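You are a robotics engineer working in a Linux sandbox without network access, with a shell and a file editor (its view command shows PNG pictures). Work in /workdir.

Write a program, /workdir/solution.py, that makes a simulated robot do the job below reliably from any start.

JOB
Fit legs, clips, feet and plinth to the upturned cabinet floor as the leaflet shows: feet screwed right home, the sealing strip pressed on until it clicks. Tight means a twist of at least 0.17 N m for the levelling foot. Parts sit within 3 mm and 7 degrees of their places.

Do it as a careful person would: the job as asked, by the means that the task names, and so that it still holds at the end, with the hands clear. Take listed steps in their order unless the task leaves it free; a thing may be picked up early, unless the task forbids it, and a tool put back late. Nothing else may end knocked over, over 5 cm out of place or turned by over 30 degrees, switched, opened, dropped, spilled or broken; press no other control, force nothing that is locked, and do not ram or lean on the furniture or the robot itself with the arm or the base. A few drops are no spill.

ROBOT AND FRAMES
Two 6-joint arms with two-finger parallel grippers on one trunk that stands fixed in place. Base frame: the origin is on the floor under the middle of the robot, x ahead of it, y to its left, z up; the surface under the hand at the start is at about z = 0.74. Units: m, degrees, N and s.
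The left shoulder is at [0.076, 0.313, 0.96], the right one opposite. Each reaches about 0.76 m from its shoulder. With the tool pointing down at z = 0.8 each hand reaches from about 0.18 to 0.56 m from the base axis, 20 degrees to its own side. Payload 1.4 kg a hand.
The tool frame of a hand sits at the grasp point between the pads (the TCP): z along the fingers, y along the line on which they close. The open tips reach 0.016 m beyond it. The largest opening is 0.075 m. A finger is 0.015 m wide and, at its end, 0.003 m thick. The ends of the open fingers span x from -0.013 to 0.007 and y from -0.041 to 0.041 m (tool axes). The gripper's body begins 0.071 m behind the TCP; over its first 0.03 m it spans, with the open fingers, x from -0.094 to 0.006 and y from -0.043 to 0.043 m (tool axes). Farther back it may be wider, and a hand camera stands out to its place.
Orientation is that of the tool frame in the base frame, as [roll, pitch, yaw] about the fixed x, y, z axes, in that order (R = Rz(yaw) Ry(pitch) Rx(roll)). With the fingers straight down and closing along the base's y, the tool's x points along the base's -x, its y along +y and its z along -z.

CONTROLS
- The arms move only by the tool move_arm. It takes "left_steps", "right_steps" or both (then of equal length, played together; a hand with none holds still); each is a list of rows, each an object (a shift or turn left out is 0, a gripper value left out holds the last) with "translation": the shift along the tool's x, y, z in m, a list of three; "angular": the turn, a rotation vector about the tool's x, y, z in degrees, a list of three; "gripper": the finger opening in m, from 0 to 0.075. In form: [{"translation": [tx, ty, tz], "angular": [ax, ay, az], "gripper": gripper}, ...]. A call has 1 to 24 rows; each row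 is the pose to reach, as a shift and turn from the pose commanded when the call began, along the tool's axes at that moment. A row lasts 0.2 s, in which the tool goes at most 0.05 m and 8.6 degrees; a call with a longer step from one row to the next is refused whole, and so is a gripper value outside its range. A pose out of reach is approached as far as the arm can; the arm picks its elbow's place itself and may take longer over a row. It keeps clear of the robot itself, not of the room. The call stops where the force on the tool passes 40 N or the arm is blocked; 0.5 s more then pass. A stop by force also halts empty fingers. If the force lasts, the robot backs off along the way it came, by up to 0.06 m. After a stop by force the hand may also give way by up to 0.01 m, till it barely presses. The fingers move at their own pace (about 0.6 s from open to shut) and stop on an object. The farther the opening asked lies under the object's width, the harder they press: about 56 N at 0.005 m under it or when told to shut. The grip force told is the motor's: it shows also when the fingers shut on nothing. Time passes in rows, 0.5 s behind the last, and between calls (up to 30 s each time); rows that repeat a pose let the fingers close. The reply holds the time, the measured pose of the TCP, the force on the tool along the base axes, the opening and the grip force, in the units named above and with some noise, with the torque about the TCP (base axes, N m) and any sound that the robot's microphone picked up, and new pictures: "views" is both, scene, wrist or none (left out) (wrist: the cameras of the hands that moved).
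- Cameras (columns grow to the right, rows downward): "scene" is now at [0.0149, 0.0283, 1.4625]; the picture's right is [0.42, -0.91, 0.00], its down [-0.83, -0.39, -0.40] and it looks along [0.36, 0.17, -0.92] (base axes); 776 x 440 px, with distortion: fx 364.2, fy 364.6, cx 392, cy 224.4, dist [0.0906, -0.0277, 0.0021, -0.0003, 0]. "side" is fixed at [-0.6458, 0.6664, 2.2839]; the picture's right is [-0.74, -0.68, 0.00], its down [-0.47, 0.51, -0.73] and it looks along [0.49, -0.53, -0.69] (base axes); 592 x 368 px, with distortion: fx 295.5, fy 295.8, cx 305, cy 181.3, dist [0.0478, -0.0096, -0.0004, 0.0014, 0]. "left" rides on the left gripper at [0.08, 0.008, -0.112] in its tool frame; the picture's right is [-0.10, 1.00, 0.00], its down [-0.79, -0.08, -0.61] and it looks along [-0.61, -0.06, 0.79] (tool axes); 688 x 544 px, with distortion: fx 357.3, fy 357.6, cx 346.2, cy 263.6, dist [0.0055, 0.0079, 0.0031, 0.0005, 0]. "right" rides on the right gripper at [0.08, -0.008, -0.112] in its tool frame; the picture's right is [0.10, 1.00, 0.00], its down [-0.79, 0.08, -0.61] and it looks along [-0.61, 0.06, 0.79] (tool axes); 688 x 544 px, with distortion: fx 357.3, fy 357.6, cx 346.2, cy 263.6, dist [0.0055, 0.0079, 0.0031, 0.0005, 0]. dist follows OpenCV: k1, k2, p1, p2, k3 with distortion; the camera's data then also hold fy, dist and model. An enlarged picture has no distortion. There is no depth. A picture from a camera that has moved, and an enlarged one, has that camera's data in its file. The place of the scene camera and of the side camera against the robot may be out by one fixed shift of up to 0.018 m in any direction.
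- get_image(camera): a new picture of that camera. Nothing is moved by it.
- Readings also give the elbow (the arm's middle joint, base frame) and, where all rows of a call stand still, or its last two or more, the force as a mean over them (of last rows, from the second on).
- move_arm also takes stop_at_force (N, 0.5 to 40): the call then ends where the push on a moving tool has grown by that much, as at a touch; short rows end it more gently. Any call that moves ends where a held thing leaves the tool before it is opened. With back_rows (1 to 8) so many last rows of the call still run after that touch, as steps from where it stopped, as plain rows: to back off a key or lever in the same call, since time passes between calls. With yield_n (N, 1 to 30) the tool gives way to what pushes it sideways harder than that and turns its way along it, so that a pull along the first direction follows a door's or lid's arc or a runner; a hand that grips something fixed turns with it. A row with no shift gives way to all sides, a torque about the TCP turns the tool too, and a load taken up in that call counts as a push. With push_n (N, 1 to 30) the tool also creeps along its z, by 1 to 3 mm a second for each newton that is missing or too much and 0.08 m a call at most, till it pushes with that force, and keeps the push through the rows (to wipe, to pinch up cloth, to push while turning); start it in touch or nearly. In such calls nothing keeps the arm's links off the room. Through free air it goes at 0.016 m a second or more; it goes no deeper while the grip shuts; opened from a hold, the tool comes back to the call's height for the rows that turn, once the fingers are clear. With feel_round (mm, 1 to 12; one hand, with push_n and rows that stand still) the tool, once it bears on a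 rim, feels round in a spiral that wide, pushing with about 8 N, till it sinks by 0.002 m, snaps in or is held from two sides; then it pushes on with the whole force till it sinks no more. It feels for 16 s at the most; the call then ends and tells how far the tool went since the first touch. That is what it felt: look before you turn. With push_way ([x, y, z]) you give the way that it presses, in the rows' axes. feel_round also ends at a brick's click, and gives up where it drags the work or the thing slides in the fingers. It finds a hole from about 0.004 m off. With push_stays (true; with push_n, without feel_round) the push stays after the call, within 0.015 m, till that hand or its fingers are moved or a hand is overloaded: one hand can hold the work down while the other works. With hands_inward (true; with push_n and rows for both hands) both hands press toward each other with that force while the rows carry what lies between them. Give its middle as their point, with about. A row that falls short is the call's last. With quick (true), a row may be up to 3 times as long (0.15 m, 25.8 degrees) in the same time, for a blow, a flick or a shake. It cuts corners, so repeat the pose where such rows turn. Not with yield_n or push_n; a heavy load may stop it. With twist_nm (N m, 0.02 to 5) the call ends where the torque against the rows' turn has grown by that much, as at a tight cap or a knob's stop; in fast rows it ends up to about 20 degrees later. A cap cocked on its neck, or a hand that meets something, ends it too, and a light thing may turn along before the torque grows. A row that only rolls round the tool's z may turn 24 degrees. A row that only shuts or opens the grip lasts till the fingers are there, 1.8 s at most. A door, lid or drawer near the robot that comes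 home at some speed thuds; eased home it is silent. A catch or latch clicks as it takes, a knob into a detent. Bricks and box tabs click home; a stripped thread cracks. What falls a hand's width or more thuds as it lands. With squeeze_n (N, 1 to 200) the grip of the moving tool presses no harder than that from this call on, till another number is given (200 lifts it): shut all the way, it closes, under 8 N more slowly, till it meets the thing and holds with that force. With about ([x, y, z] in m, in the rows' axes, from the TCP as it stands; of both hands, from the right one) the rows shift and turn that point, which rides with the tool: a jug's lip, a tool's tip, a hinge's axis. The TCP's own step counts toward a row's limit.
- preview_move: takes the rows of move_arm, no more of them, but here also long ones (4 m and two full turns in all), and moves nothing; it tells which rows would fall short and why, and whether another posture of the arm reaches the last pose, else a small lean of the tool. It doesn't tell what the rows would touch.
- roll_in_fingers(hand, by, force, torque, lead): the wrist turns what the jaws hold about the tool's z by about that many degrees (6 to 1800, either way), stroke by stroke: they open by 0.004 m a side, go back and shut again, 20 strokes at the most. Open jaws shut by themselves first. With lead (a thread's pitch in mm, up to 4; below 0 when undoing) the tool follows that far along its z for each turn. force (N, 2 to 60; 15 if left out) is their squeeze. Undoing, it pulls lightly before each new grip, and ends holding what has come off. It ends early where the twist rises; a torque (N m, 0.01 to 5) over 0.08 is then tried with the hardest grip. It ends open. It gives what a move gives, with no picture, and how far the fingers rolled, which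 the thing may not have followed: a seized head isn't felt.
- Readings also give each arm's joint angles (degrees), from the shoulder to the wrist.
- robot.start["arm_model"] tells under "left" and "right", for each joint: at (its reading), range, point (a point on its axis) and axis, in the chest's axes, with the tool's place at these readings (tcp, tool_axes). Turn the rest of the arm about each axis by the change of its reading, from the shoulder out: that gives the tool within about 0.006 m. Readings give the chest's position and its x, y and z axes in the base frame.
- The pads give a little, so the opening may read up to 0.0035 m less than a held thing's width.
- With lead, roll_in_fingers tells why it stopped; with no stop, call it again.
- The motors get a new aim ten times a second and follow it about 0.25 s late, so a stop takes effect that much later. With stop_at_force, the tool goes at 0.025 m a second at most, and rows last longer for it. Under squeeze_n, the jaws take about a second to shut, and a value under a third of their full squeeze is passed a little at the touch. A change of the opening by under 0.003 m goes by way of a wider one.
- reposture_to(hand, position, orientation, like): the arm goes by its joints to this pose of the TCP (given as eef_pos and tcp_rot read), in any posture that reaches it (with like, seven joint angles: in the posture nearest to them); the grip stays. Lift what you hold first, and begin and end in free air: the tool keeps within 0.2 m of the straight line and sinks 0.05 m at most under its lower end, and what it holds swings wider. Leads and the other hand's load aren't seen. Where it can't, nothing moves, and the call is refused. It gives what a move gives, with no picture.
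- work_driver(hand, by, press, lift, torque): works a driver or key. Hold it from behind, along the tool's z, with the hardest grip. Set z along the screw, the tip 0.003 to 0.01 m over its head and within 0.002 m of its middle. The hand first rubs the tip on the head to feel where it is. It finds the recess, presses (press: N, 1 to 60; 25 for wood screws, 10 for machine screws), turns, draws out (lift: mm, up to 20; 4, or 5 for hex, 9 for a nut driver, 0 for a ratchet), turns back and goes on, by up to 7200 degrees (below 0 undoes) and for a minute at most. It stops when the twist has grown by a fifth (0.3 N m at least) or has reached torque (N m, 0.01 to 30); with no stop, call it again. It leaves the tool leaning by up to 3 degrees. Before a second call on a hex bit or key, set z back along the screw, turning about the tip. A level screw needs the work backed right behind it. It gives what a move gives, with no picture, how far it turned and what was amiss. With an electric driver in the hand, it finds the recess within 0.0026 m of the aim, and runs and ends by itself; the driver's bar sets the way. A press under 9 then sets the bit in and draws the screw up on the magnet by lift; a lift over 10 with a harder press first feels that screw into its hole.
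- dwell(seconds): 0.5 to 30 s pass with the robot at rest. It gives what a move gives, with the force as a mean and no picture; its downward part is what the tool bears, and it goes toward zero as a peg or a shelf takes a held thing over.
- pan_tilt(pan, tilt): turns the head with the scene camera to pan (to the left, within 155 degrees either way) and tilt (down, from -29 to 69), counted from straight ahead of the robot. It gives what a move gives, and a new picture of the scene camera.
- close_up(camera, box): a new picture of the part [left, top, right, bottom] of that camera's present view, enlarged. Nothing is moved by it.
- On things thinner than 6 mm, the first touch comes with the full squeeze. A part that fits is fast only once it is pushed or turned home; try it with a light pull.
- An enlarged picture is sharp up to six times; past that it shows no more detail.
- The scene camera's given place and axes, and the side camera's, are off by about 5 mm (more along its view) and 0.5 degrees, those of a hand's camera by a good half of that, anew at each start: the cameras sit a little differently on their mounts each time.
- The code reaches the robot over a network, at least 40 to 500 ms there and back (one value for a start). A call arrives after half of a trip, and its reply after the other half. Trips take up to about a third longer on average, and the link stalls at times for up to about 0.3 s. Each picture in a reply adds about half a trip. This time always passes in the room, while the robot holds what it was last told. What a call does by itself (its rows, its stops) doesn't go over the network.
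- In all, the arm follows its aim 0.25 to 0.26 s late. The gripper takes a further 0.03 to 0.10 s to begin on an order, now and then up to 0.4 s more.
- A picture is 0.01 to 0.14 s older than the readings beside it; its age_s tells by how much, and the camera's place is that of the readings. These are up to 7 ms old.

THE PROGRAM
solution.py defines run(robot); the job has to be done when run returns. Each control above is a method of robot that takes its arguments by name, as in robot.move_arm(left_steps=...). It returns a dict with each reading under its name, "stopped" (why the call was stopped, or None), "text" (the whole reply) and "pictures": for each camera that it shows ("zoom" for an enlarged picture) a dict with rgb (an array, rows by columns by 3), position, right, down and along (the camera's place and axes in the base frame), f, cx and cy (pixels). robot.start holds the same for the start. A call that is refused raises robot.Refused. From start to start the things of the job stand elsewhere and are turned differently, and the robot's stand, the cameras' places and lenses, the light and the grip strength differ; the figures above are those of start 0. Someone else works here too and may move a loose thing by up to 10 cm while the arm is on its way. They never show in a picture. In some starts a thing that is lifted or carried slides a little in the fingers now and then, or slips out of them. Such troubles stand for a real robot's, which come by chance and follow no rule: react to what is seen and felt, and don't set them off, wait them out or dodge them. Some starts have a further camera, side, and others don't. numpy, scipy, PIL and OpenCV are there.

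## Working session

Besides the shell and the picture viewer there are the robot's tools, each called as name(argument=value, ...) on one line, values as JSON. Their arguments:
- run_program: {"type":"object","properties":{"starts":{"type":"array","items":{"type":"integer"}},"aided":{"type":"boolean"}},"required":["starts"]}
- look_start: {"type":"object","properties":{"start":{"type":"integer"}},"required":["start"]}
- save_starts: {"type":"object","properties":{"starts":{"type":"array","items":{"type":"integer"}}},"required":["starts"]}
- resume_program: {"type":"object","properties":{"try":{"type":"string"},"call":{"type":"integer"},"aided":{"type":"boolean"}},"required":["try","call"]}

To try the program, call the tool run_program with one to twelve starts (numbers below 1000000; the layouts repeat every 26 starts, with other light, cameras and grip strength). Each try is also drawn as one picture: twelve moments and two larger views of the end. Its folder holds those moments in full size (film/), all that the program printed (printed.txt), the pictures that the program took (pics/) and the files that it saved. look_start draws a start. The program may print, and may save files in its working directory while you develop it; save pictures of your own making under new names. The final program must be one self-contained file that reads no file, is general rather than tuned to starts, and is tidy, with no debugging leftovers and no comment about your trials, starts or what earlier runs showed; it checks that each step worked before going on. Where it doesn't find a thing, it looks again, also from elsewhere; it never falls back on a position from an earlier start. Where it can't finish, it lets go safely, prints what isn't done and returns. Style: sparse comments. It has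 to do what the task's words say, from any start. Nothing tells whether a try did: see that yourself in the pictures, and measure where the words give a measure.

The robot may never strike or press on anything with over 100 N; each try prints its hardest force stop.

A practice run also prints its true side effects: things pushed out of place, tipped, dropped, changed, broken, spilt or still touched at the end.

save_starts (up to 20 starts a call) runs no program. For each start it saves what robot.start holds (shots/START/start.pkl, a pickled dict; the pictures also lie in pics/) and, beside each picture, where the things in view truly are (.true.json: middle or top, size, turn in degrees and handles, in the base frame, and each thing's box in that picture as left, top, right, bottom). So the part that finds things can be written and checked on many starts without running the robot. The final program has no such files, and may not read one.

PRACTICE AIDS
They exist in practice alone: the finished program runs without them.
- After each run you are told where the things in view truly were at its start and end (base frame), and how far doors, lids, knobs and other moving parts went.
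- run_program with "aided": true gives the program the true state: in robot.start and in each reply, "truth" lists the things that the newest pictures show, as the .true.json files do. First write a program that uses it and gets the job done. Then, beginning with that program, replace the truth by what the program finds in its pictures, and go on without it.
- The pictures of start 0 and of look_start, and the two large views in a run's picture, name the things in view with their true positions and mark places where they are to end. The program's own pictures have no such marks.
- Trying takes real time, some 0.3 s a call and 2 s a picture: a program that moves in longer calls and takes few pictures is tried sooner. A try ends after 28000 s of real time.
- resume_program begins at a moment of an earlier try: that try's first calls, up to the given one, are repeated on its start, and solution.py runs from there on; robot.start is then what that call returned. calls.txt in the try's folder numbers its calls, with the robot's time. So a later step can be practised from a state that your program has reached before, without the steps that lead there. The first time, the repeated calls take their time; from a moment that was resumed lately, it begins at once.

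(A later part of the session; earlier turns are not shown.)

```bash
cd /workdir && cat src/world.py src/arm.py
```

```text
# ---------------------------------------------------------------- the table and the things on it

PARK = {'left': pose(rz(75) @ ry(180), (0.12, 0.58, 1.0)), 'right': pose(rz(-10) @ ry(180), (0.27, -0.34, 1.0))}


class World:
    """What is known of the table and the things on it, and the looking that keeps it true."""

    def __init__(self, robot):
        self.robot = robot
        self.arms = {hand: Arm(robot, hand) for hand in SIDE}
        self.slab, self.table, self.walls = (Frame(np.eye(4), None, SLAB) for _ in range(3))
        self.extent = np.zeros((0, 2))
        self.spread_table(np.array([[0.1, -0.6], [1.1, 0.95]]))
        self.floor = self.head = self.whole = None
        self.anchors, self.fixtures, self.parts, self.studies = [], [], [], []

    @property
    def bodies(self):
        return [self.table, self.slab] + self.anchors + self.fixtures + self.parts

    def without(self, *bodies):
        return [body for body in self.bodies if body not in bodies]

    def loose(self, shape=None):
        return [part for part in self.parts if part.parent is None and shape in (None, part.shape)]

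    def missing(self, shape):
        return COUNT[shape] - sum(part.shape is shape for part in self.parts)

    def other(self, arm):
        return self.arms['left' if arm.hand == 'right' else 'right']

    def terrain(self, *without, mover=None, extra=()):
        """The obstacles; for an arm that is about to move, the other arm is one of them."""
        standing = self.without(self.table, self.slab, *without, *(arm.load for arm in self.arms.values()))
        overhead = [self.slab]
        if mover is not None:
            other = self.other(mover)
            overhead += other.bodies + [other.load] * (other.load is not None)
        return Terrain(standing + [self.walls, *extra], overhead)

    def spread_table(self, corners):
        (x0, y0), (x1, y1) = corners / MM
        top = TABLE_Z / MM
        self.table.shape = block_shape(TABLE, ((x0 + 5, x1 - 5), (y0 + 5, y1 - 5), (top - 30, top)))
        self.walls.shape = block_shape(UNKNOWN, ((-200, 900), (y1, y1 + 200), (0, 1600)),
                                       ((-200, 900), (y0 - 300, y0 - 100), (0, 1600)))

    def measure_table(self, study):
        blue = (study.odds[TABLE] > study.odds[:ROBOT].max(0) + 2).astype(np.uint8)
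        row, column = np.nonzero(cv2.morphologyEx(blue, cv2.MORPH_OPEN, np.ones((5, 5))))
        spots, eye = study.view.ground(2 * np.column_stack([column, row]), TABLE_Z)[:, :2], study.view.frame.pose[:3, 3]
        sharp = np.linalg.norm(spots - eye[:2], axis=1) < 1.6 * (eye[2] - TABLE_Z)
        if sharp.sum() > 500:
            spots = np.concatenate([self.extent, np.percentile(spots[sharp], (0.05, 99.95), 0)])
            self.extent = np.array([spots.min(0), spots.max(0)])
            self.spread_table(self.extent)

    def travel(self, arm, T, grip=None, extra=(), **options):
        terrain = self.terrain(mover=arm, extra=extra)
        path, depth = find_path(arm, arm.solve(T), terrain, arm.load, max(arm.width, grip or 0))
        LOG('travel', arm.hand, T[:3, 3], len(path), 'cut %.1f' % (depth * 1e3))  #D
        if depth > 0.012:
            raise Trouble(f'no clear way for the {arm.hand} arm')
        arm.trim[:] = 0
        aims = arm.aims(path)
        arm.send(aims + aims[-1:] * 2, grip, **options)

    def park(self, arm):
        if arm.load is None and gap(arm.pose, PARK[arm.hand])[0] > 0.06:
            self.travel(arm, PARK[arm.hand], OPEN)

    def still(self, view):
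        """The view, and the arms in it, fixed as they stand now."""
        view.frame = Frame(view.frame.pose)
        view.hiders = [Frame(body.pose, None, body.shape) for arm in self.arms.values() for body in arm.bodies]
        view.hiders.append(Frame(self.slab.pose, None, SLAB_SHADE))
        return view

    def look(self, arm):
        """Takes a picture with a hand's camera, and corrects the arm and the floor's place by it."""
        if arm.picture is None:
            arm.send([arm.sent], views='wrist')
        arm.expect_camera()
        view, camera, arm.picture = View(arm.picture, arm.camera), arm.camera, None
        view.hiders = [body for each in self.arms.values() for body in each.bodies]
        free = [camera] + self.anchors
        for anchor in self.anchors:
            anchor.expect(anchor.spread + level(0.03, 0.1))
        expected = [(frame.local, frame.spread) for frame in free]
        for width in (1, 2.5, 4):
            spread = (3 * camera.spread + spreads(0.5, 2)) * width
            search(view, trace([view], self.anchors, self.bodies), camera, spread, int(400 * width))
            traced = fit([view], self.anchors, self.bodies, free, (5, 3, 2), 400)
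            (share, count), (floor_share, floor_count) = support(traced), support(traced, self.floor)
            LOG('look', arm.hand, 'sup %.2f %d floor %.2f %d' % (share, count, floor_share, floor_count), 'cam', tw(camera.prior, camera.local), 'floor', tw(self.floor.prior, self.floor.local)[2:5])  #D
            astray = floor_count > 50 and floor_share < 0.55
            if count >= 40 and share > 0.55 and not astray:
                arm.learn()
                break
            for frame, (local, spread) in zip(free, expected):
                frame.local, frame.spread = local, spread
        else:
            if astray:
                SHOT(view, traced, 'astray')  #D
                raise Trouble('the cabinet floor is not where it was')
        self.slab.local = blend(*(each.base for each in self.arms.values()), 0.5)
        view.traced = traced  #D
        return self.still(view)

    def find_floor(self, whole):
        turns = range(0, 360, 5) if self.floor is None else heading(self.floor.pose[:3, 0]) + np.arange(-45, 46, 3)
        return match_plan(plan_view(whole, TABLE_Z + 0.016), FLOOR, turns, TONES * EMPHASIS, cv2.TM_CCOEFF_NORMED)

    def find_boards(self, whole):
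        tone = plan_view(whole, TABLE_Z + 0.012) / EMPHASIS
        x, y = ((self.floor.pose[:2, 3] - PLAN_CORNER) / PLAN_CELL).astype(int)
        around = tone[max(x - 40, 0):x + 60, max(y - 130, 0):y + 130].reshape(-1, 3)
        odds = likelihoods(tone - np.median(around[around[:, 1] < np.percentile(around[:, 1], 35)], 0) + TONES[TABLE])
        wood = np.subtract(*np.clip(odds[[WOOD, TABLE]] - odds.max(0) + 1.5, 0, 1)).astype(np.float32)
        paint = np.where(np.arange(len(TONES)) == WOOD, 1, -1)
        for side in (1, -1):
            shape, half = board_shape(side), wood * ((np.arange(PLAN_SIZE[1]) - y) * side > 0)
            yield Frame(match_plan(half, shape, range(-130, -49, 3), paint, cv2.TM_CCORR), None, shape)

    def enlarged(self, whole):
        """A sharp view of the work area from the head."""
        corners = list(itertools.product((-0.25, 0.3), (-0.6, 0.62), (0, 0.06)))
        pixels = whole.project(self.floor.pose[:3, 3] + corners)[0]
        low, high = np.maximum(pixels.min(0), 0), np.minimum(pixels.max(0), whole.size - 1)
        size = whole.size * max((high - low) / 1.9 / whole.size)
        tiles = []
        for corner in itertools.product((0, 1), (0, 1)):
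            first = np.clip(low + np.array(corner) * (high - low - size), 0, whole.size - size - 1)
            box = [int(edge) for edge in (*first, *(first + size))]
            tiles.append(self.robot.close_up(camera='scene', box=box)['pictures']['zoom'])
        return mosaic(whole, tiles, self.head)

    def overview(self):
        """Looks from the head, finds the floor and the boards, and returns the picture's study."""
        first = self.head is None
        if first:
            picture = self.robot.pan_tilt(pan=15, tilt=62)['pictures']['scene']
            self.head = Frame(camera_pose(picture))
            self.head.expect(spreads(0.5, 12))
        else:
            picture = self.robot.get_image(camera='scene')['pictures']['scene']
            self.head.expect(self.head.spread + spreads(0.02, 0.2))
        whole = self.whole = View(picture, self.head)
        if first:
            self.floor = Frame(self.find_floor(whole), None, FLOOR)
            self.anchors = [self.floor, *self.find_boards(whole)]
        view = self.still(self.enlarged(whole))
        view.frame = self.head
        for attempt in range(3):
            for anchor in self.anchors:
                anchor.expect(level(3, 8))
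                search(view, trace([view], [anchor], self.bodies), anchor, anchor.spread)
                anchor.expect()
            traced = fit([view], self.anchors, self.bodies, [self.head] + self.anchors, (12, 6, 3, 2), 400)
            LOG('overview', ['%.2f %d' % support(traced, a) for a in self.anchors], self.floor.pose[:3, 3], heading(self.floor.pose[:3, 0]))  #D
            if support(traced, self.floor)[0] > 0.65:
                return Study(self.still(view), self.bodies)
            self.floor.local = self.find_floor(whole)
        if first:
            self.floor = self.head = None
        raise Trouble('the cabinet floor was not found')

    def search_parts(self, shapes):
        for shape in shapes:
            for study in self.studies:
                study.explain(self.bodies)
            if self.missing(shape):
                self.parts += detect(shape, self.missing(shape), self.studies, self.bodies, self.terrain())

    def scan(self, arm, points, worth):
        """Looks at the worthiest of these points with a hand's camera, from high enough for all that may stand there."""
        cover = [Frame(np.eye(4), None, block_shape(UNKNOWN, ((0, 1100), (-600, 1000), (740, 858))))]
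        T, _ = viewpoint(arm, points, worth, 0.36, self.terrain(mover=arm, extra=cover), Solids(self.bodies))
        if T is not None:
            self.travel(arm, T, OPEN, cover * (min(arm.pose[2, 3], 0.89) > 0.88), views='wrist')
            self.studies.append(Study(self.look(arm), self.bodies))
            self.measure_table(self.studies[-1])

    def survey(self):
        """Finds where everything is: from the head, and with the hands' cameras as long as parts are missing."""
        for arm in self.arms.values():
            self.park(arm)
        first, self.studies = not self.parts, []
        self.studies = [study := self.overview()]
        if first:
            self.measure_table(study)
            self.fixtures = []
            study.explain(self.bodies)
            self.fixtures = [Frame(sheet.pose, None, LEAFLET_STAND)
                             for sheet in detect(LEAFLET, 1, [study], self.bodies, self.terrain())]
        self.parts = [part for part in self.parts if part.parent not in (None, self.floor) or self.is_there(part, study, 0.3)]
        self.search_parts([PLINTH] if first else COUNT)
        x, y = np.meshgrid(np.arange(-0.24, 0.27, 0.03), np.arange(-0.54, 0.6, 0.03))
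        offsets = np.column_stack([x.ravel(), y.ravel(), np.full(x.size, 0.03)])
        points = self.floor.pose[:3, 3] + offsets
        in_front = self.terrain().height(points) < TABLE_Z + 0.13
        for attempt in range(3):
            if not first and not any(map(self.missing, COUNT)):
                break
            for arm in (self.arms['right'], self.arms['left']):
                if arm.load is None:
                    if first:
                        self.scan(arm, points, (abs(offsets) < 0.15).all(1) * 1.0)
                    for _ in range(2):
                        worth = 0.25 ** sum(study.shows(points) for study in self.studies)
                        self.scan(arm, points, worth * in_front * (offsets[:, 1] * SIDE[arm.hand] < 0.05))
                    self.park(arm)
            if first:
                self.parts, first = [], False
            self.search_parts(COUNT)
        self.studies = []
        REPORT(self)  #D

    def is_there(self, part, study, least):
        """False where a picture should show a part and does not."""
        study.explain(self.without(part))
        evidence, area = study.judge(part)
        LOG('there', NAME[part.shape], part.middle, '%.2f %.0f' % (evidence / (area + 1e-9), area * 1e6)) if evidence < least * area else 0  #D
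        return area < 0.025 * part.shape.radius or evidence > least * area

    def close_up(self, part):
        """A sharp view of a part and the floor from the head, set by the floor."""
        corners = [apply(body.pose, body.shape.corners) for body in (part, self.floor)]
        pixels, size = self.whole.project(np.concatenate(corners))[0], self.whole.size
        box = np.clip([pixels.min(0) - 6, pixels.max(0) + 6], 0, size - 1).astype(int).ravel().tolist()
        view = self.still(View(self.robot.close_up(camera='scene', box=box)['pictures']['zoom'], self.head))
        view.frame.expect(spreads(0.15, 2))
        traced = fit([view], [self.floor], self.bodies, [view.frame], (8, 4, 2), 400)
        LOG('close up', '%.2f %d' % support(traced), tw(view.frame.prior, view.frame.local))  #D
        view.traced = traced  #D
        return [view] if support(traced)[0] > 0.6 else []

    def views_of(self, arm, part):
        return [self.look(arm)] + (self.close_up(part) if part.shape.radius > 0.1 else [])

    def refit(self, views, part, spread):
        """Fits a part to fresh views, starting within a spread of where it is. Returns how well that went."""
        search(views[0], trace(views[:1], [part], self.bodies), part, spread)
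        traced = fit(views, [part], self.bodies, [part], (6, 4, 2.5, 2))
        share, count = support(traced, within=1.6)
        LOG('refit', NAME[part.shape], '%.2f %d score %.0f' % (share, count, edge_score(traced)), tw(part.prior, part.local), 'sd', np.sqrt(np.diag(part.spread)) * [57, 57, 57, 1e3, 1e3, 1e3])  #D
        for view in views: SHOT(view, traced, 'refit')  #D
        return share * (count >= 12), edge_score(traced)

    def check_load(self, arm, doubtful=False):
        """Measures how the part lies in the hand."""
        part = arm.load
        views, results = self.views_of(arm, part), []
        starts = [(arm.grasp, part.local, 2), (arm.grasp, part.local, 12)]
        starts += [(inv(local), local, 3) for local in (inv(arm.pose) @ other.pose for other in lookalikes(part))]
        for grasp, local, width in starts:
            arm.hold(part, grasp)
            part.local = local
            share, score = self.refit(views, part, part.spread * width)
            results.append((score - (4 + 0.1 * abs(score)) * bool(results), share, grasp, part.local))
            if results[0][1] > 0.75 and not doubtful:
                break
        _, share, grasp, local = max(results, key=lambda result: result[0])
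        distance, turn = gap(grasp, inv(local))
        arm.hold(part, grasp if distance < 0.006 and turn < 10 else inv(local))
        part.local = local
        if share < 0.45:
            raise Trouble(f'the {NAME[part.shape]} is not seen in the hand')

    def examine(self, arm, part, studies):
        """Finds a loose part again in a new close picture, together with the earlier ones if it has not moved."""
< truncated lines 276-308 >
...or part.pose[2, 2] > 0.995):
                    break
        return studies


# ---------------------------------------------------------------- the arms

SIDE = {'left': -1.0, 'right': 1.0}
LOW = np.radians([-140, -88, 14, -88, -88, -118])
HIGH = np.radians([140, 118, 175, 88, 88, 118])
UPPER, FORE, BEND, WRIST = 0.264, 0.25224, math.radians(13.76), 0.074
TOOL = np.array([0.0439, 0.0, 0.166])
OPEN = 0.075
SLACK = np.radians([0.04, 0.15, 0.12, 0.45, 0.35, 0.55])
STIFFNESS = np.array([350, 350, 450, 33, 33, 33])

# What an arm's readings may be out by: the lean and place of its base, each joint's zero, its give
# under weight and its play, the camera's seat, and a remainder that changes as the arm moves.
LEAN, PLACE, ZERO, GIVE, PLAY, SEAT, REST = (slice(*s) for s in (
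    (0, 2), (2, 5), (5, 11), (11, 17), (17, 23), (23, 29), (29, 35)))
ERRORS, DOUBT = np.zeros(35), np.zeros(35)
ERRORS[GIVE], ERRORS[PLAY] = np.radians([0, 0.03, 0.05, 0.5, 0.4, 0.1]), math.radians(-0.06)
DOUBT[LEAN], DOUBT[PLACE], DOUBT[ZERO] = math.radians(0.8), 0.012, np.radians([1.2, 1, 1, 2.2, 2, 2])
DOUBT[GIVE], DOUBT[PLAY] = np.radians([0.01, 0.04, 0.08, 0.35, 0.3, 0.2]), math.radians(0.05)
DOUBT[SEAT], DOUBT[REST] = np.diag(spreads(0.3, (1.6, 1.6, 3.2))) ** 0.5, np.diag(spreads(0.12, 0.5)) ** 0.5


def root(hand):
    return np.array([0.06, -0.3 * SIDE[hand], 0.96])


def chain(hand, g):
    """The tool's pose, and the axis and a point of each joint, for one or many sets of joint angles."""
    turn, lift, elbow, wrist, yaw, roll = np.moveaxis(np.asarray(g)[..., None], -2, 0)
    out = np.concatenate([np.cos(turn), np.sin(turn), 0 * turn], -1)
    across = np.concatenate([-np.sin(turn), np.cos(turn), 0 * turn], -1)
    links = [np.sin(t) * out + np.cos(t) * UP for t in (lift, lift + elbow - BEND, lift + elbow + wrist)]
    points = [root(hand) + 0 * out]
    for link in (0.02 * out, UPPER * links[0], FORE * links[1], WRIST * links[2], 0 * out):
        points.append(points[-1] + link)
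    x = np.cross(across, links[2])
    y, z = np.cos(yaw) * across + np.sin(yaw) * links[2], np.cos(yaw) * links[2] - np.sin(yaw) * across
    T = np.zeros(out.shape[:-1] + (4, 4))
    T[..., :3, :3] = np.stack([np.cos(roll) * x + np.sin(roll) * y, np.cos(roll) * y - np.sin(roll) * x, z], -1)
    T[..., :3, 3], T[..., 3, 3] = points[5] + T[..., :3, :3] @ TOOL, 1
    return T, np.stack([UP + 0 * out, across, across, across, x, z], -2), np.stack(points, -2)


def inverse(hand, T):
    """Joint angles for one or many tool poses, and how many degrees they keep from their limits."""
    R = T[..., :3, :3]
    w = T[..., :3, 3] - R @ TOOL - root(hand)
    turn = np.arctan2(w[..., 1], w[..., 0])
    c, s = np.cos(turn)[..., None], np.sin(turn)[..., None]
    out, across = R[..., 0, :] * c + R[..., 1, :] * s, R[..., 1, :] * c - R[..., 0, :] * s
    pitch = np.arctan2(out[..., 2], R[..., 2, 2]) % (2 * math.pi)
    pitch = np.where(pitch > 5.3, pitch - 2 * math.pi, pitch)
    r, h = np.hypot(w[..., 0], w[..., 1]) - 0.02 - WRIST * np.sin(pitch), w[..., 2] - WRIST * np.cos(pitch)
    cosine = (r * r + h * h - UPPER ** 2 - FORE ** 2) / (2 * UPPER * FORE)
    bend = np.arccos(np.clip(cosine, -1, 1))
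    lift = np.arctan2(r, h) - np.arctan2(FORE * np.sin(bend), UPPER + FORE * np.cos(bend))
    g = np.stack([turn, lift, bend + BEND, pitch - lift - bend - BEND,
                  -np.arcsin(np.clip(across[..., 2], -1, 1)), np.arctan2(across[..., 0], across[..., 1])], -1)
    room = np.degrees(np.minimum(g - LOW, HIGH - g))
    room[..., 2] = np.minimum(room[..., 2], 200 * (1 - cosine) - 4)
    room[..., 0] = np.minimum(room[..., 0], 500 * (np.hypot(w[..., 0], w[..., 1]) - 0.09))
    return g, room.min(-1)


def jacobian(axes, points, p):
    """Turn and shift at point p for each joint, in the base's axes."""
    return np.concatenate([axes, np.cross(axes, p - points)], 1).T


def weight_torques(hand, g):
    T, axes, points = chain(hand, g)
    masses = [(1.3, points[1:3].mean(0)), (1.0, points[2:4].mean(0)), (0.5, points[3:5].mean(0)),
              (0.9, points[5] + T[:3, :3] @ [0.005, 0, 0.05])]
    return sum(-9.8 * mass * jacobian(axes, points, p)[5] * (np.arange(6) <= i + 1 + (i == 3))
               for i, (mass, p) in enumerate(masses))


def read_pose(reply, hand):
    turn = Rotation.from_euler('xyz', reply[hand + '_tcp_rot'], degrees=True)
    return pose(turn.as_matrix(), reply[hand + '_eef_pos'])


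class Trouble(Exception):
    """A step did not go as it should."""


class Stopped(Trouble):
    """The robot ended a move early."""


class Arm:
    """One arm. Poses are true ones: its pictures teach it what its readings are out by."""

    def __init__(self, robot, hand):
        self.robot, self.hand = robot, hand
        self.errors, self.spread = ERRORS.copy(), np.diag(DOUBT ** 2)
        self.mount = inv(read_pose(robot.start, hand)) @ camera_pose(robot.start['pictures'][hand])
        self.camera = Frame(np.eye(4))
        self.tool = Frame(inv(self.mount), self.camera, HAND)
        self.fingers = [Frame(np.eye(4), self.tool, finger_shape(side)) for side in (-1, 1)]
        self.links = [Frame(np.eye(4), None, block_shape(ROBOT, ((-half, half), (-half, half), (-back, length))))
                      for half, back, length in ((55, 70, 310), (48, 45, 285), (45, 35, 110))]
        self.bodies = [self.tool] + self.fingers + self.links
        self.load, self.grasp, self.exit, self.heard = None, None, [], ''
        self.way, self.lead, self.trim, self.adrift = np.zeros(6), np.zeros(6), np.zeros(6), True
        self.g = self.goal = self.sent = self.seen_at = inverse(hand, read_pose(robot.start, hand))[0]
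        self.read(robot.start)

    def read(self, reply):
        g = inverse(self.hand, read_pose(reply, self.hand))[0]
        lag, moved = self.sent - g, g - self.g
        self.way = np.where(abs(moved) > 0.003, np.sign(np.where(abs(lag) > 0.002, lag, moved)), self.way)
        self.g, self.reply, self.picture = g, reply, reply.get('pictures', {}).get(self.hand)
        self.width, self.grip_force = reply[self.hand + '_width'], reply[self.hand + '_grasp_force']
        self.force, self.moment = (np.array(reply[self.hand + key]) for key in ('_ft_force', '_moment'))
        self.place_hand()

    def place_hand(self):
        mount = twisted(self.mount, self.errors[SEAT])
        self.camera.local, self.tool.local = self.truly(self.g, self.way) @ mount, inv(mount)
        for side, finger in zip((-1, 1), self.fingers):
            finger.local = at(0, side * self.width / 2 / MM)
        _, axes, points = chain(self.hand, self.g + self.errors[ZERO])
        for link, a, b in zip(self.links, points[1:], points[2:]):
            link.local = self.base @ pose(np.stack([np.cross(axes[1], unit(b - a)), axes[1], unit(b - a)], 1), a)

    @property
    def pose(self):
        return self.tool.pose

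    @property
    def base(self):
        return pose(rot([*self.errors[LEAN], 0]), root(self.hand) + self.errors[PLACE]) @ pose(None, -root(self.hand))

    def excess(self, g, way):
        return self.errors[ZERO] + self.errors[GIVE] * weight_torques(self.hand, g) + self.errors[PLAY] * way

    def truly(self, g, way=0):
        return twisted(self.base @ chain(self.hand, g + self.excess(g, way))[0], self.errors[REST])

    def roughly(self, T):
        """Joint readings for many true poses, and their room, leaving out the small errors."""
        g, room = inverse(self.hand, inv(self.base) @ T)
        g = g - self.errors[ZERO]
        return g, np.minimum(room, np.degrees(np.minimum(g - LOW, HIGH - g).min(-1)))

    def solve(self, T, way=0):
        true = inverse(self.hand, inv(self.base) @ T @ inv(twisted(np.eye(4), self.errors[REST])))[0]
        return true - self.excess(true - self.errors[ZERO], way)

    def sensitivity(self):
        """How the camera's pose, in its own axes, goes with the errors."""
        C = inv(self.base) @ self.camera.pose
        _, axes, points = chain(self.hand, self.g + self.excess(self.g, self.way))
        own = np.kron(np.eye(2), C[:3, :3].T)
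        joints = own @ jacobian(axes, points, C[:3, 3])
        T = inv(self.base) @ self.pose
        return np.hstack([own @ jacobian(np.eye(3)[:2], root(self.hand), C[:3, 3]), own[:, 3:], joints,
                          joints * weight_torques(self.hand, self.g), joints * self.way, np.eye(6),
                          own @ jacobian(T[:3, :3].T, T[:3, 3], C[:3, 3]), own[:, 3:] @ T[:3, :3]])

    def expect_camera(self):
        kept = math.exp(-0.03 - np.linalg.norm(self.g - self.seen_at) / 0.5)
        self.errors[REST] *= kept
        self.spread[REST] *= kept
        self.spread[:, REST] *= kept
        self.spread[REST, REST] += np.diag((1 - kept ** 2) * DOUBT[REST] ** 2)
        self.seen_at = self.g
        self.place_hand()
        J = self.sensitivity()
        self.camera.expect(J @ self.spread @ J.T)
        self.gain = self.spread @ J.T @ self.camera.weight

    def learn(self):
        """Takes the camera's fitted pose into the errors."""
        fitted, gain, before = self.camera.local, self.gain, self.camera.weight
        news = np.linalg.inv(self.camera.spread) - before
        news = news @ np.linalg.inv(np.eye(6) + spreads(0.06, 0.2) @ news)
        self.spread = self.spread - gain @ (np.linalg.inv(before) - np.linalg.inv(before + news)) @ gain.T
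        self.spread = (self.spread + self.spread.T) / 2
        for _ in range(3):
            self.place_hand()
            self.errors = self.errors + gain @ twist(self.camera.local, fitted)
        self.place_hand()

    def send(self, aims, grip=None, pace=1.0, **options):
        """Moves through the joint aims, at a share of the full pace."""
        rows, last = [], self.sent
        for aim in np.clip(aims, LOW - 0.015, HIGH + 0.015):
            count = 1
            while True:
                steps = last + np.arange(count + 1)[:, None] / count * (aim - last)
                poses = chain(self.hand, steps)[0]
                load = max(max(d / 0.047, a / 8.2) for d, a in map(gap, poses, poses[1:])) / pace
                if load <= 1:
                    break
                count = max(count + 1, int(count * load))
            rows += zip(steps[1:], poses[1:])
            last = aim
        while rows:
            start = chain(self.hand, self.sent)[0]
            steps = []
            for g, T in rows[:24]:
                step = twist(start, T)
                if np.linalg.norm(step[:3]) > 2.6:
                    break
                steps.append({'translation': step[3:].tolist(), 'angular': np.degrees(step[:3]).tolist()})
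                if grip is not None:
                    steps[-1]['gripper'] = float(np.clip(grip, 0, OPEN))
                self.sent = g
            rows = rows[len(steps):]
            asked = {key: value for key, value in options.items() if key != 'views' or not rows}
            self.read(self.robot.move_arm(**{self.hand + '_steps': steps}, **asked))
            self.heard += self.reply['text'].lower()
            short = 'out of reach' in self.reply['text'] or gap(*chain(self.hand, [self.g, self.sent])[0])[0] > 0.035
            if self.reply['stopped'] or short:
                self.sent = self.goal = self.g
                self.trim, self.adrift = np.zeros(6), True
                raise Stopped(f"the {self.hand} arm stopped: {self.reply['stopped'] or 'out of reach'}")
            if self.load is not None and self.width < 0.006:
                raise Trouble(f'the {NAME[self.load.shape]} slipped out of the hand')

    def anchor(self):
        """Makes the robot's commanded pose a known one again. Needs free air."""
        T = chain(self.hand, self.g)[0]
        angles = Rotation.from_matrix(T[:3, :3]).as_euler('xyz', degrees=True)
        try:
            reply = self.robot.reposture_to(hand=self.hand, position=T[:3, 3].tolist(), orientation=angles.tolist(),
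                                            like=self.reply[self.hand + '_joint angles'])
        except self.robot.Refused:
            return
        self.sent = self.goal = self.g
        self.trim, self.adrift = np.zeros(6), False
        self.read(reply)

    def aims(self, goals):
        """Joint aims for these joint goals, led by what the joints' friction holds back."""
        aims, turned = [], self.goal
        for g in goals:
            moving = abs(g - turned) > 0.0026
            self.lead = np.where(moving, np.sign(g - turned), self.lead)
            turned = np.where(moving | (self.lead * (g - turned) > 0), g, turned)
            aims.append(g + self.lead * (SLACK - self.errors[PLAY]) + self.trim)
        self.goal = turned
        return aims

    def follow(self, poses, grip=None, rest=1, **options):
        aims = self.aims([self.solve(T) for T in poses])
        self.send(aims + aims[-1:] * rest, grip, **options)

    def line(self, T, step=0.012, **options):
        start = self.truly(self.goal)
        distance, turn = gap(start, T)
        count = int(max(distance / step, turn / (step * 250))) + 1
        self.follow([blend(start, T, (i + 1) / count) for i in range(count)], **options)

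    def correct(self, T, point, share=0.75):
        """Trims the three big joints by the miss of a point of the tool. Returns the miss."""
        spot = apply(self.pose, point)
        miss = apply(T, point) - spot
        J = jacobian(*chain(self.hand, self.g)[1:], spot)[3:, :3]
        self.trim[:3] = np.clip(self.trim[:3] + share * np.linalg.solve(J.T @ J + 0.001 * np.eye(3), J.T @ miss),
                                -0.02, 0.02)
        return miss

    def press(self, T, force, point=(0, 0, 0), **options):
        """Holds the pose while a point of the tool pushes with this force on what stops it."""
        aim = self.aims([self.solve(T)])[0]
        give = jacobian(*chain(self.hand, aim)[1:], apply(T, point))[3:].T @ force / STIFFNESS
        self.send([aim + give * share for share in (0.3, 0.6, 0.85, 1, 1)], **options)

    def grip(self, width, **options):
        self.send([self.sent] * 2, width, **options)

    def settle(self, T, point=(0, 0, 0), within=0.0006):
        """Works a point of the tool to its place in free air."""
        for _ in range(4):
            miss = apply(T, point) - apply(self.pose, point)
            if np.linalg.norm(miss * [1, 1, 0.5]) < within:
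                break
            self.correct(T, point)
            self.follow([T])

    def hold(self, part, grasp):
        part.parent, part.local, self.load, self.grasp = self.tool, inv(grasp), part, grasp
        part.expect(spreads((1.5, 4, 1.5), (2.5, 1, 2.5), part.local) + spreads((0.01, 0.01, 10 * (part.shape is LEG) + 0.01), 0.01))

    def withdraw(self, **options):
        """Leaves the place where it worked by the way noted for that."""
        while self.exit:
            self.line(self.exit.pop(), 0.008, **({} if self.exit else options))
        if self.adrift:
            self.anchor()
```

```bash
cd /workdir && sed -n 270,312p src/world.py; cat src/find.py
```

```text
        part.local = local
        if share < 0.45:
            raise Trouble(f'the {NAME[part.shape]} is not seen in the hand')

    def examine(self, arm, part, studies):
        """Finds a loose part again in a new close picture, together with the earlier ones if it has not moved."""
        shape, bodies, terrain = part.shape, self.without(part), self.terrain(part)
        study = Study(self.look(arm), bodies)
        if study.judge(part)[1] < 0.02 * shape.radius:
            LOG('examine: hidden')  #D
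            return 0.0
        guesses = [Frame(part.pose, None, shape)]
        if shape.radius < 0.1 or not studies:
            guesses += study.guesses(shape, study.view.project(part.middle)[0], terrain)
        studies.append(study)
        found, quality = best_guess(guesses, study, studies, bodies, terrain)
        evidence, area = study.judge(found)
        LOG('examine', NAME[shape], 'q %.2f ev %.2f' % (quality, evidence / (area + 1e-9)), 'moved', (found.middle - part.middle) * 1e3, '%.0f deg' % turn_between(shape, found.pose, part.pose), TRUTH(found))  #D
        SHOT(study.view, (lambda t: [e.match(2) for e in t] and t)(trace([study.view], [found], bodies + [found])), 'examine')  #D
        if quality < 1.1 or evidence < 0.3 * area:
            del studies[:-1]
            found = next(iter(detect(shape, 1, studies, bodies, terrain)), None)
            if found is None:
                self.parts.remove(part)
                raise Trouble(f'the {NAME[shape]} is not where it was')
        part.local = found.local
        return quality

    def visit(self, arm, part):
        """Looks at a loose part from one side or several, until its pose is sure. Returns the pictures' studies."""
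        studies, solids = [], Solids(self.without(part, self.slab) + [Frame(self.slab.pose, None, SLAB_SHADE)])
        self.park(self.other(arm))
        for attempt in range(3):
            points = apply(part.pose, surface(part.shape))
            T, _ = viewpoint(arm, points, np.ones(len(points)), 0.15 + part.shape.radius, self.terrain(mover=arm), solids)
            if T is not None:
                self.travel(arm, T, OPEN, views='wrist')
                quality = self.examine(arm, part, studies)
                if quality > 1.5 and (len(studies) > 1 or part.pose[2, 2] > 0.995):
                    break
        return studies


# ---------------------------------------------------------------- finding things

PLAN_CELL, PLAN_CORNER, PLAN_SIZE = 0.004, np.array([0.0, -0.8]), (260, 450)


def mosaic(whole, tiles, frame):
    """One sharp view made of enlarged parts of a picture."""
    f = np.median([tile['f'] for tile in tiles])
    low = np.min([-np.array([t['cx'], t['cy']]) / t['f'] for t in tiles], 0)
    high = np.max([(np.array(t['rgb'].shape[1::-1]) - [t['cx'], t['cy']]) / t['f'] for t in tiles], 0)
    size, centre = ((high - low) * f).astype(int), -low * f

    def warped(view, image):
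        k = view.f / f
        return cv2.warpAffine(image, np.column_stack([np.diag(k), view.c - k * (centre - 0.5)]), tuple(size),
                              flags=cv2.INTER_LINEAR | cv2.WARP_INVERSE_MAP)

    coarse = warped(whole, whole.rgb)
    rgb = coarse.copy()
    for tile in (View(tile, frame) for tile in tiles):
        sharp, inside = warped(tile, tile.rgb), warped(tile, np.full(tile.rgb.shape[:2], 255, np.uint8)) == 255
        plain = inside & (coarse.max(-1) < 235) & (coarse.max(-1) > 30)
        gain = coarse[plain].mean(0) / sharp[plain].mean(0) if plain.any() else 1
        rgb[inside] = np.where(sharp[inside] > 250, 255, np.minimum(sharp[inside] * gain, 255))
    return View({'rgb': rgb, 'f': f, 'cx': centre[0], 'cy': centre[1]}, frame)


def plan_view(view, z):
    """The tones of a picture, laid out as seen from above on the plane at this height."""
    cells = np.stack(np.meshgrid(*map(np.arange, PLAN_SIZE), indexing='ij'), -1)
    pixels = view.project(np.concatenate([PLAN_CORNER + PLAN_CELL * cells, np.full(PLAN_SIZE + (1,), z)], -1))[0]
    return view.tone(pixels, 2)


def match_plan(plan, shape, turns, paint, method):
    """The pose on the table at which a flat shape, painted by its materials, is most like the plan view."""
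    half = int(shape.radius / PLAN_CELL) + 4
    cells = np.stack(np.meshgrid(*[np.arange(-half, half + 1)] * 2, indexing='ij'), -1).reshape(-1, 2)
    solids = Solids([Frame(np.eye(4), None, shape)])
    hit = solids.cast(5 * UP, unit(np.column_stack([cells * PLAN_CELL, np.full(len(cells), -5.0)])))[1]
    hit = hit.reshape(2 * half + 1, -1)
    drawn = paint[np.where(hit < 0, TABLE, solids.materials[hit])].astype(np.float32)
    mask = cv2.dilate((hit >= 0).astype(np.uint8), np.ones((7, 7)))
    best = (-1, 0, 0, 0)
    for turn in turns:
        M = cv2.getRotationMatrix2D((half, half), turn, 1)
        score = cv2.matchTemplate(plan, cv2.warpAffine(drawn, M, mask.shape), method,
                                  mask=cv2.warpAffine(mask, M, mask.shape, flags=cv2.INTER_NEAREST))
        _, top, _, (j, i) = cv2.minMaxLoc(np.where(np.isfinite(score), score, 0))
        best = max(best, (top, turn, i, j))
    _, turn, i, j = best
    return pose(rz(turn), [*(PLAN_CORNER + PLAN_CELL * np.array([i + half, j + half])), TABLE_Z])


def level(turn, shift):
    """The spread of a thing that lies flat on the table."""
    return spreads((0.01, 0.01, turn), (shift, shift, 0.01))


def families(step, span, *leans):
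    return [[rz(turn) @ lean for turn in range(0, span, step)] for lean in leans]


I3 = np.eye(3)
COUNT = {PLINTH: 1, STRIP: 1, LEG: 4, FOOT: 4, CLIP: 2}
SAME = {LEG: [pose(rz(turn)) for turn in range(0, 360, 90)], FOOT: [pose(rz(turn)) for turn in range(0, 360, 15)],
        CLIP: [at(), at(z=20) @ pose(ry(180))], PLINTH: [at()], STRIP: [at(), pose(rz(180))], LEAFLET: [at()]}
RESTS = {
    LEG: families(18, 90, I3, rx(180)) + families(15, 360, ry(94), ry(76), ry(104)) + families(45, 360, ry(20)),
    FOOT: [[I3], [rx(180)]] + families(30, 360, ry(23), ry(70)),
    CLIP: families(15, 360, I3, rx(22), rx(-22), ry(22), ry(-22), ry(90)),
    PLINTH: families(6, 360, I3, rx(90), rx(-90)),
    STRIP: families(4, 180, I3, rx(180)) + families(4, 360, rx(90)),
    LEAFLET: [[rz(turn) for turn in range(-130, -49, 4)]]}
LOOKALIKES = {
    LEG: [rz(30), rz(60), rx(180), rx(180) @ rz(45)],
    FOOT: [rx(180)],
    CLIP: [rz(90), rz(180), rz(270)],
    PLINTH: [ry(180), rz(180), rx(180)],
    STRIP: [rx(180)],
    LEAFLET: []}


class Study:
    """A view at half size, with how well each material suits each pixel and what is known to be there."""

    def __init__(self, view, bodies):
        self.view = view
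        tone = view.tones[2].copy()
        label = render(view, bodies + view.hiders, 2)[1]
        excess, known = tone - TONES[label], np.isin(label, (TABLE, WOOD))
        cast = np.median(excess[known if known.sum() > 1500 else label != ROBOT], 0)
        known = (known & (np.linalg.norm((excess - cast)[..., 1:], axis=-1) < 0.05)).astype(np.float32)
        light, weight = (cv2.GaussianBlur(image, (0, 0), 14) for image in (known * (excess - cast)[..., 0], known))
        tone[..., 0] -= light / (weight + 0.03)
        self.odds = likelihoods(tone - cast)
        self.anything = np.maximum(self.odds[[WOOD, BROWN, ORANGE, TABLE]].max(0) - 1.5, self.odds[[BLACK, GREY]].max(0) - 3)
        self.odds = self.odds.astype(np.float16)
        self.explain(bodies)

    def explain(self, bodies):
        self.near, self.label = render(self.view, bodies + self.view.hiders, 2)
        blind = cv2.dilate(np.isin(self.label, (ROBOT, UNKNOWN)).astype(np.uint8), np.ones((7, 7)))
        self.open, self.plain = (blind == 0).astype(np.float32), self.anything.copy()
        for material in set(np.unique(self.label)) - {ROBOT, UNKNOWN}:
            there = cv2.dilate((self.label == material).astype(np.uint8), np.ones((3, 3))) > 0
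            self.plain[there] = np.maximum(self.plain, self.odds[material])[there]

    def evidence(self, material):
        """From -1 to 1: whether this material suits each pixel better than what is known to be there."""
        return np.clip((self.odds[material] - self.plain) / 1.5, -1, 1) * self.open

    def shows(self, points):
        pixels, depth = self.view.project(points)
        column, row = np.clip(pixels // 2, 0, np.array(self.near.shape[::-1]) - 1).astype(int).T
        return self.view.inside(pixels, 15) & (self.near[row, column] * (depth - 0.015) < 1) & (depth > 0)

    def box(self, body, stride=2):
        spots = self.view.project(apply(body.pose, body.shape.corners))[0] / stride
        return np.clip([spots.min(0), spots.max(0) + 1], -200, 200 + self.view.size // stride).astype(int)

    def judge(self, body):
        """The evidence for a body summed over its outline, and the part of it in view, both in square metres."""
        (a, b), (c, d) = box = np.clip(self.box(body), 0, self.near.shape[::-1])
        near, label = render(self.view, [body], 2, box)
        row, column = np.nonzero((near > self.near[b:d, a:c] * 0.995) & (near > 0) & (self.open[b:d, a:c] > 0))
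        area = (2 / self.view.f[0] / near[row, column]) ** 2
        odds = self.odds[label[row, column], row + b, column + a] - self.plain[row + b, column + a]
        return float(np.clip(odds / 1.5, -1, 1) @ area), float(area.sum())

    def blobs(self, shape):
        """Unexplained patches of a shape's material: their area and their middle pixel."""
        mask = (cv2.blur(self.evidence(shape.materials[0]), (3, 3)) > 0.35).astype(np.uint8)
        if shape is not CLIP:
            mask = cv2.morphologyEx(mask, cv2.MORPH_OPEN, np.ones((3, 3)))
        _, _, stats, middles = cv2.connectedComponentsWithStats(cv2.morphologyEx(mask, cv2.MORPH_CLOSE, np.ones((5, 5))))
        depths = self.view.project(self.view.ground(2 * middles[1:], TABLE_Z + 0.03))[1]
        areas = stats[1:, 4] * (2 * depths / self.view.f[0]) ** 2
        return [(area, 2 * middle) for area, middle, depth in zip(areas, middles[1:], depths)
                if area > 0.008 * shape.radius and 0.08 < depth < self.view.f[0] / 550]

    def landed(self, shape, turns, pixels, terrain):
        """Poses of a shape, so turned, that has come down along these pixels' rays onto the terrain."""
        points = (surface(shape) - shape.middle) @ np.swapaxes(turns, 1, 2)
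        rises = np.arange(0, 0.12, 0.003)
        heights = TABLE_Z - points[..., 2].min(1)[:, None] + rises
        middles = np.stack([self.view.ground(pixels, z[:, None]) for z in heights.T], 1)
        poses = np.tile(np.eye(4), (len(turns), 1, 1))
        for T, R, spots, way in zip(poses, turns, points, middles):
            sunk = terrain.height(way[:, None] + spots) - way[:, None, 2] - spots[:, 2]
            cost = np.clip(sunk, 0, 0.015).mean(1) + 0.03 * rises - 0.5 * np.minimum(sunk.max(1), 0)
            T[:3, :3], T[:3, 3] = R, way[cost.argmin()] - R @ shape.middle
        return poses

    def guesses(self, shape, pixel, terrain):
        """For each way of resting, the bodies whose outlines best cover the evidence near a pixel."""
        depth = self.view.project(self.view.ground(pixel, TABLE_Z + 0.03))[1]
        size = shape.radius * self.view.f[0] / depth
        k = int(np.clip(size / (100 if shape.radius > 0.1 else 50) + 0.5, 1, 4))
        evidence, pad = self.evidence(shape.materials[0]) * (self.near * (depth - shape.radius) < 1), 400
        evidence = np.pad(cv2.blur(evidence, (k | 1, k | 1))[::k, ::k], pad)
        ranked = []
        for turns in map(np.array, RESTS[shape]):
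            pixels, reach = np.tile(pixel, (len(turns), 1)), min(int(0.4 * size / k) + 1, 150)
            for _ in range(2):
                scores = []
                for T, spot in zip(self.landed(shape, turns, pixels, terrain), pixels):
                    body = Frame(T, None, shape)
                    box = self.box(body, 2 * k)
                    outline = (render(self.view, [body], 2 * k, box)[1] == shape.materials[0]).astype(np.float32)
                    (a, b), (c, d) = box + pad + [[-reach], [reach]]
                    _, score, _, shift = cv2.minMaxLoc(cv2.matchTemplate(evidence[b:d, a:c], outline, cv2.TM_CCORR))
                    spot += 2 * k * (np.array(shift) - reach)
                    scores.append(score)
                order = np.argsort(scores)[::-1][:len(turns) // 2 + 1]
                turns, pixels, reach = turns[order], pixels[order], reach // 3 + 1
            poses = self.landed(shape, turns, pixels, terrain)
            unlike = [i for i, T in enumerate(poses) if turn_between(shape, T, poses[0]) > 30][:1]
            ranked += [(scores[order[i]], Frame(poses[i], None, shape)) for i in [0] + unlike]
        top = max(score for score, _ in ranked)
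        return [body for score, body in sorted(ranked, key=lambda entry: -entry[0]) if score >= top - 0.4 * abs(top)][:9]


def turn_between(shape, A, B):
    return min(gap(A, B @ same)[1] for same in SAME[shape])


def round_middle(body, turn, shift):
    """The spread of turns about a body's middle and of shifts, along the base's axes."""
    R = body.pose[:3, :3]
    return spreads(turn, shift, pose(R, -R @ body.shape.middle))


def unrest(body, terrain):
    """How far a body would still drop or topple; it may be a little beside where it is thought to be."""
    leans = np.array([I3] + [rz(turn) @ rx(10) @ rz(-turn) for turn in range(0, 360, 45)])
    points = (surface(body.shape, 0.005) - body.shape.middle) @ np.swapaxes(leans @ body.pose[:3, :3], 1, 2)
    drops = []
    for shift in np.array([(0, 0, 0), (3, 0, 0), (-3, 0, 0), (0, 3, 0), (0, -3, 0)]) * MM:
        rest = (terrain.height(body.middle + shift + points) - points[..., 2]).max(1)
        drops.append(rest[0] - rest.min() + 0.3 * min(abs(body.middle[2] - rest[0]), 0.008))
    return min(drops)


def edge_score(traced):
    return sum(((e.trust > 0.15) & (abs(e.misses()) < 1.6)).sum() - 0.5 * len(e.trust) for e in traced)


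def merit(body, studies, traced):
    """How much of the pictures a body explains (square metres), and how well, from 0 to 2."""
    evidence, area = np.sum([study.judge(body) for study in studies], 0)
    share, count = support(traced, within=1.8)
    plausible = count >= 25 and share > 0.45 and evidence > 0.2 * area
    return evidence + edge_score(traced) * body.shape.spacing * 6 * MM ** 2, evidence / area + share if plausible else 0


def lookalikes(body):
    centre = pose(None, body.shape.middle if body.shape is not CLIP else (0, 0, 0.01))
    return [Frame(body.pose @ centre @ pose(R) @ inv(centre), None, body.shape) for R in LOOKALIKES[body.shape]]


def best_guess(guesses, study, studies, bodies, terrain):
    """Fits guessed bodies to the pictures. Returns the best one, and how well they bear it out."""
    shape, spot = guesses[0].shape, guesses[0].middle
    others = [other for other in studies if other is not study and other.judge(guesses[0])[1] > 0.01 * shape.radius]
    studies = [study] + sorted(others, key=lambda other: other.view.project(spot)[1] / other.view.f[0])[:2]
    views = [other.view for other in studies]

    def tried(body):
        scene, loose = bodies + [body], round_middle(body, 2 if shape.radius > 0.1 else 6, (4, 4, 2))
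        body.expect(loose)
        search(views[0], trace(views[:1], [body], scene), body, loose, 300)
        fit(views[:1], [body], scene, [body], (4, 2.5), 150)
        if len(views) > 1:
            ray = np.append(np.zeros(3), unit(apply(inv(body.pose), views[0].frame.pose[:3, 3]) - shape.middle))
            search(views[1], trace(views[1:2], [body], scene), body, body.spread * 4 + np.outer(ray, ray) * 0.006 ** 2, 200)
            body.expect(loose)
        traced = fit(views, [body], scene, [body], (5, 3.5, 2.5, 2), 150)
        score, quality = merit(body, studies, traced)
        score += 0.0004 * (shape is PLINTH) * body.pose[:3, 2] @ [0, 0.7, 1] - 0.15 * unrest(body, terrain)
        DEBUG(shape, body, (score, quality), studies, traced, terrain)  #D
        return score, quality, body

    best = max(map(tried, guesses), key=lambda result: result[0])
    if best[1] > 0.8:
        best = max([best, *map(tried, lookalikes(best[2]))], key=lambda result: result[0])
    return best[2], best[1]


def detect(shape, count, studies, bodies, terrain):
    """Finds up to count more bodies of a shape."""
    found, tried = {}, []
    while sum(quality > 1.5 for quality in found.values()) < count and len(tried) < count + 6:
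        blobs = [(area, pixel, study) for study in studies for area, pixel in study.blobs(shape)
                 if not any(study is other and np.linalg.norm(pixel - spot) < 12 for spot, other in tried)]
        if not blobs:
            break
        _, pixel, study = max(blobs, key=lambda blob: blob[0])
        tried.append((pixel, study))
        body, quality = best_guess(study.guesses(shape, pixel, terrain), study, studies, bodies + list(found), terrain)
        if quality > 1.1 and all(np.linalg.norm(body.middle - other.middle) > 0.028 for other in found):
            found[body] = quality
            for study in studies:
                study.explain(bodies + list(found))
    return sorted(found, key=found.get, reverse=True)[:count]
```

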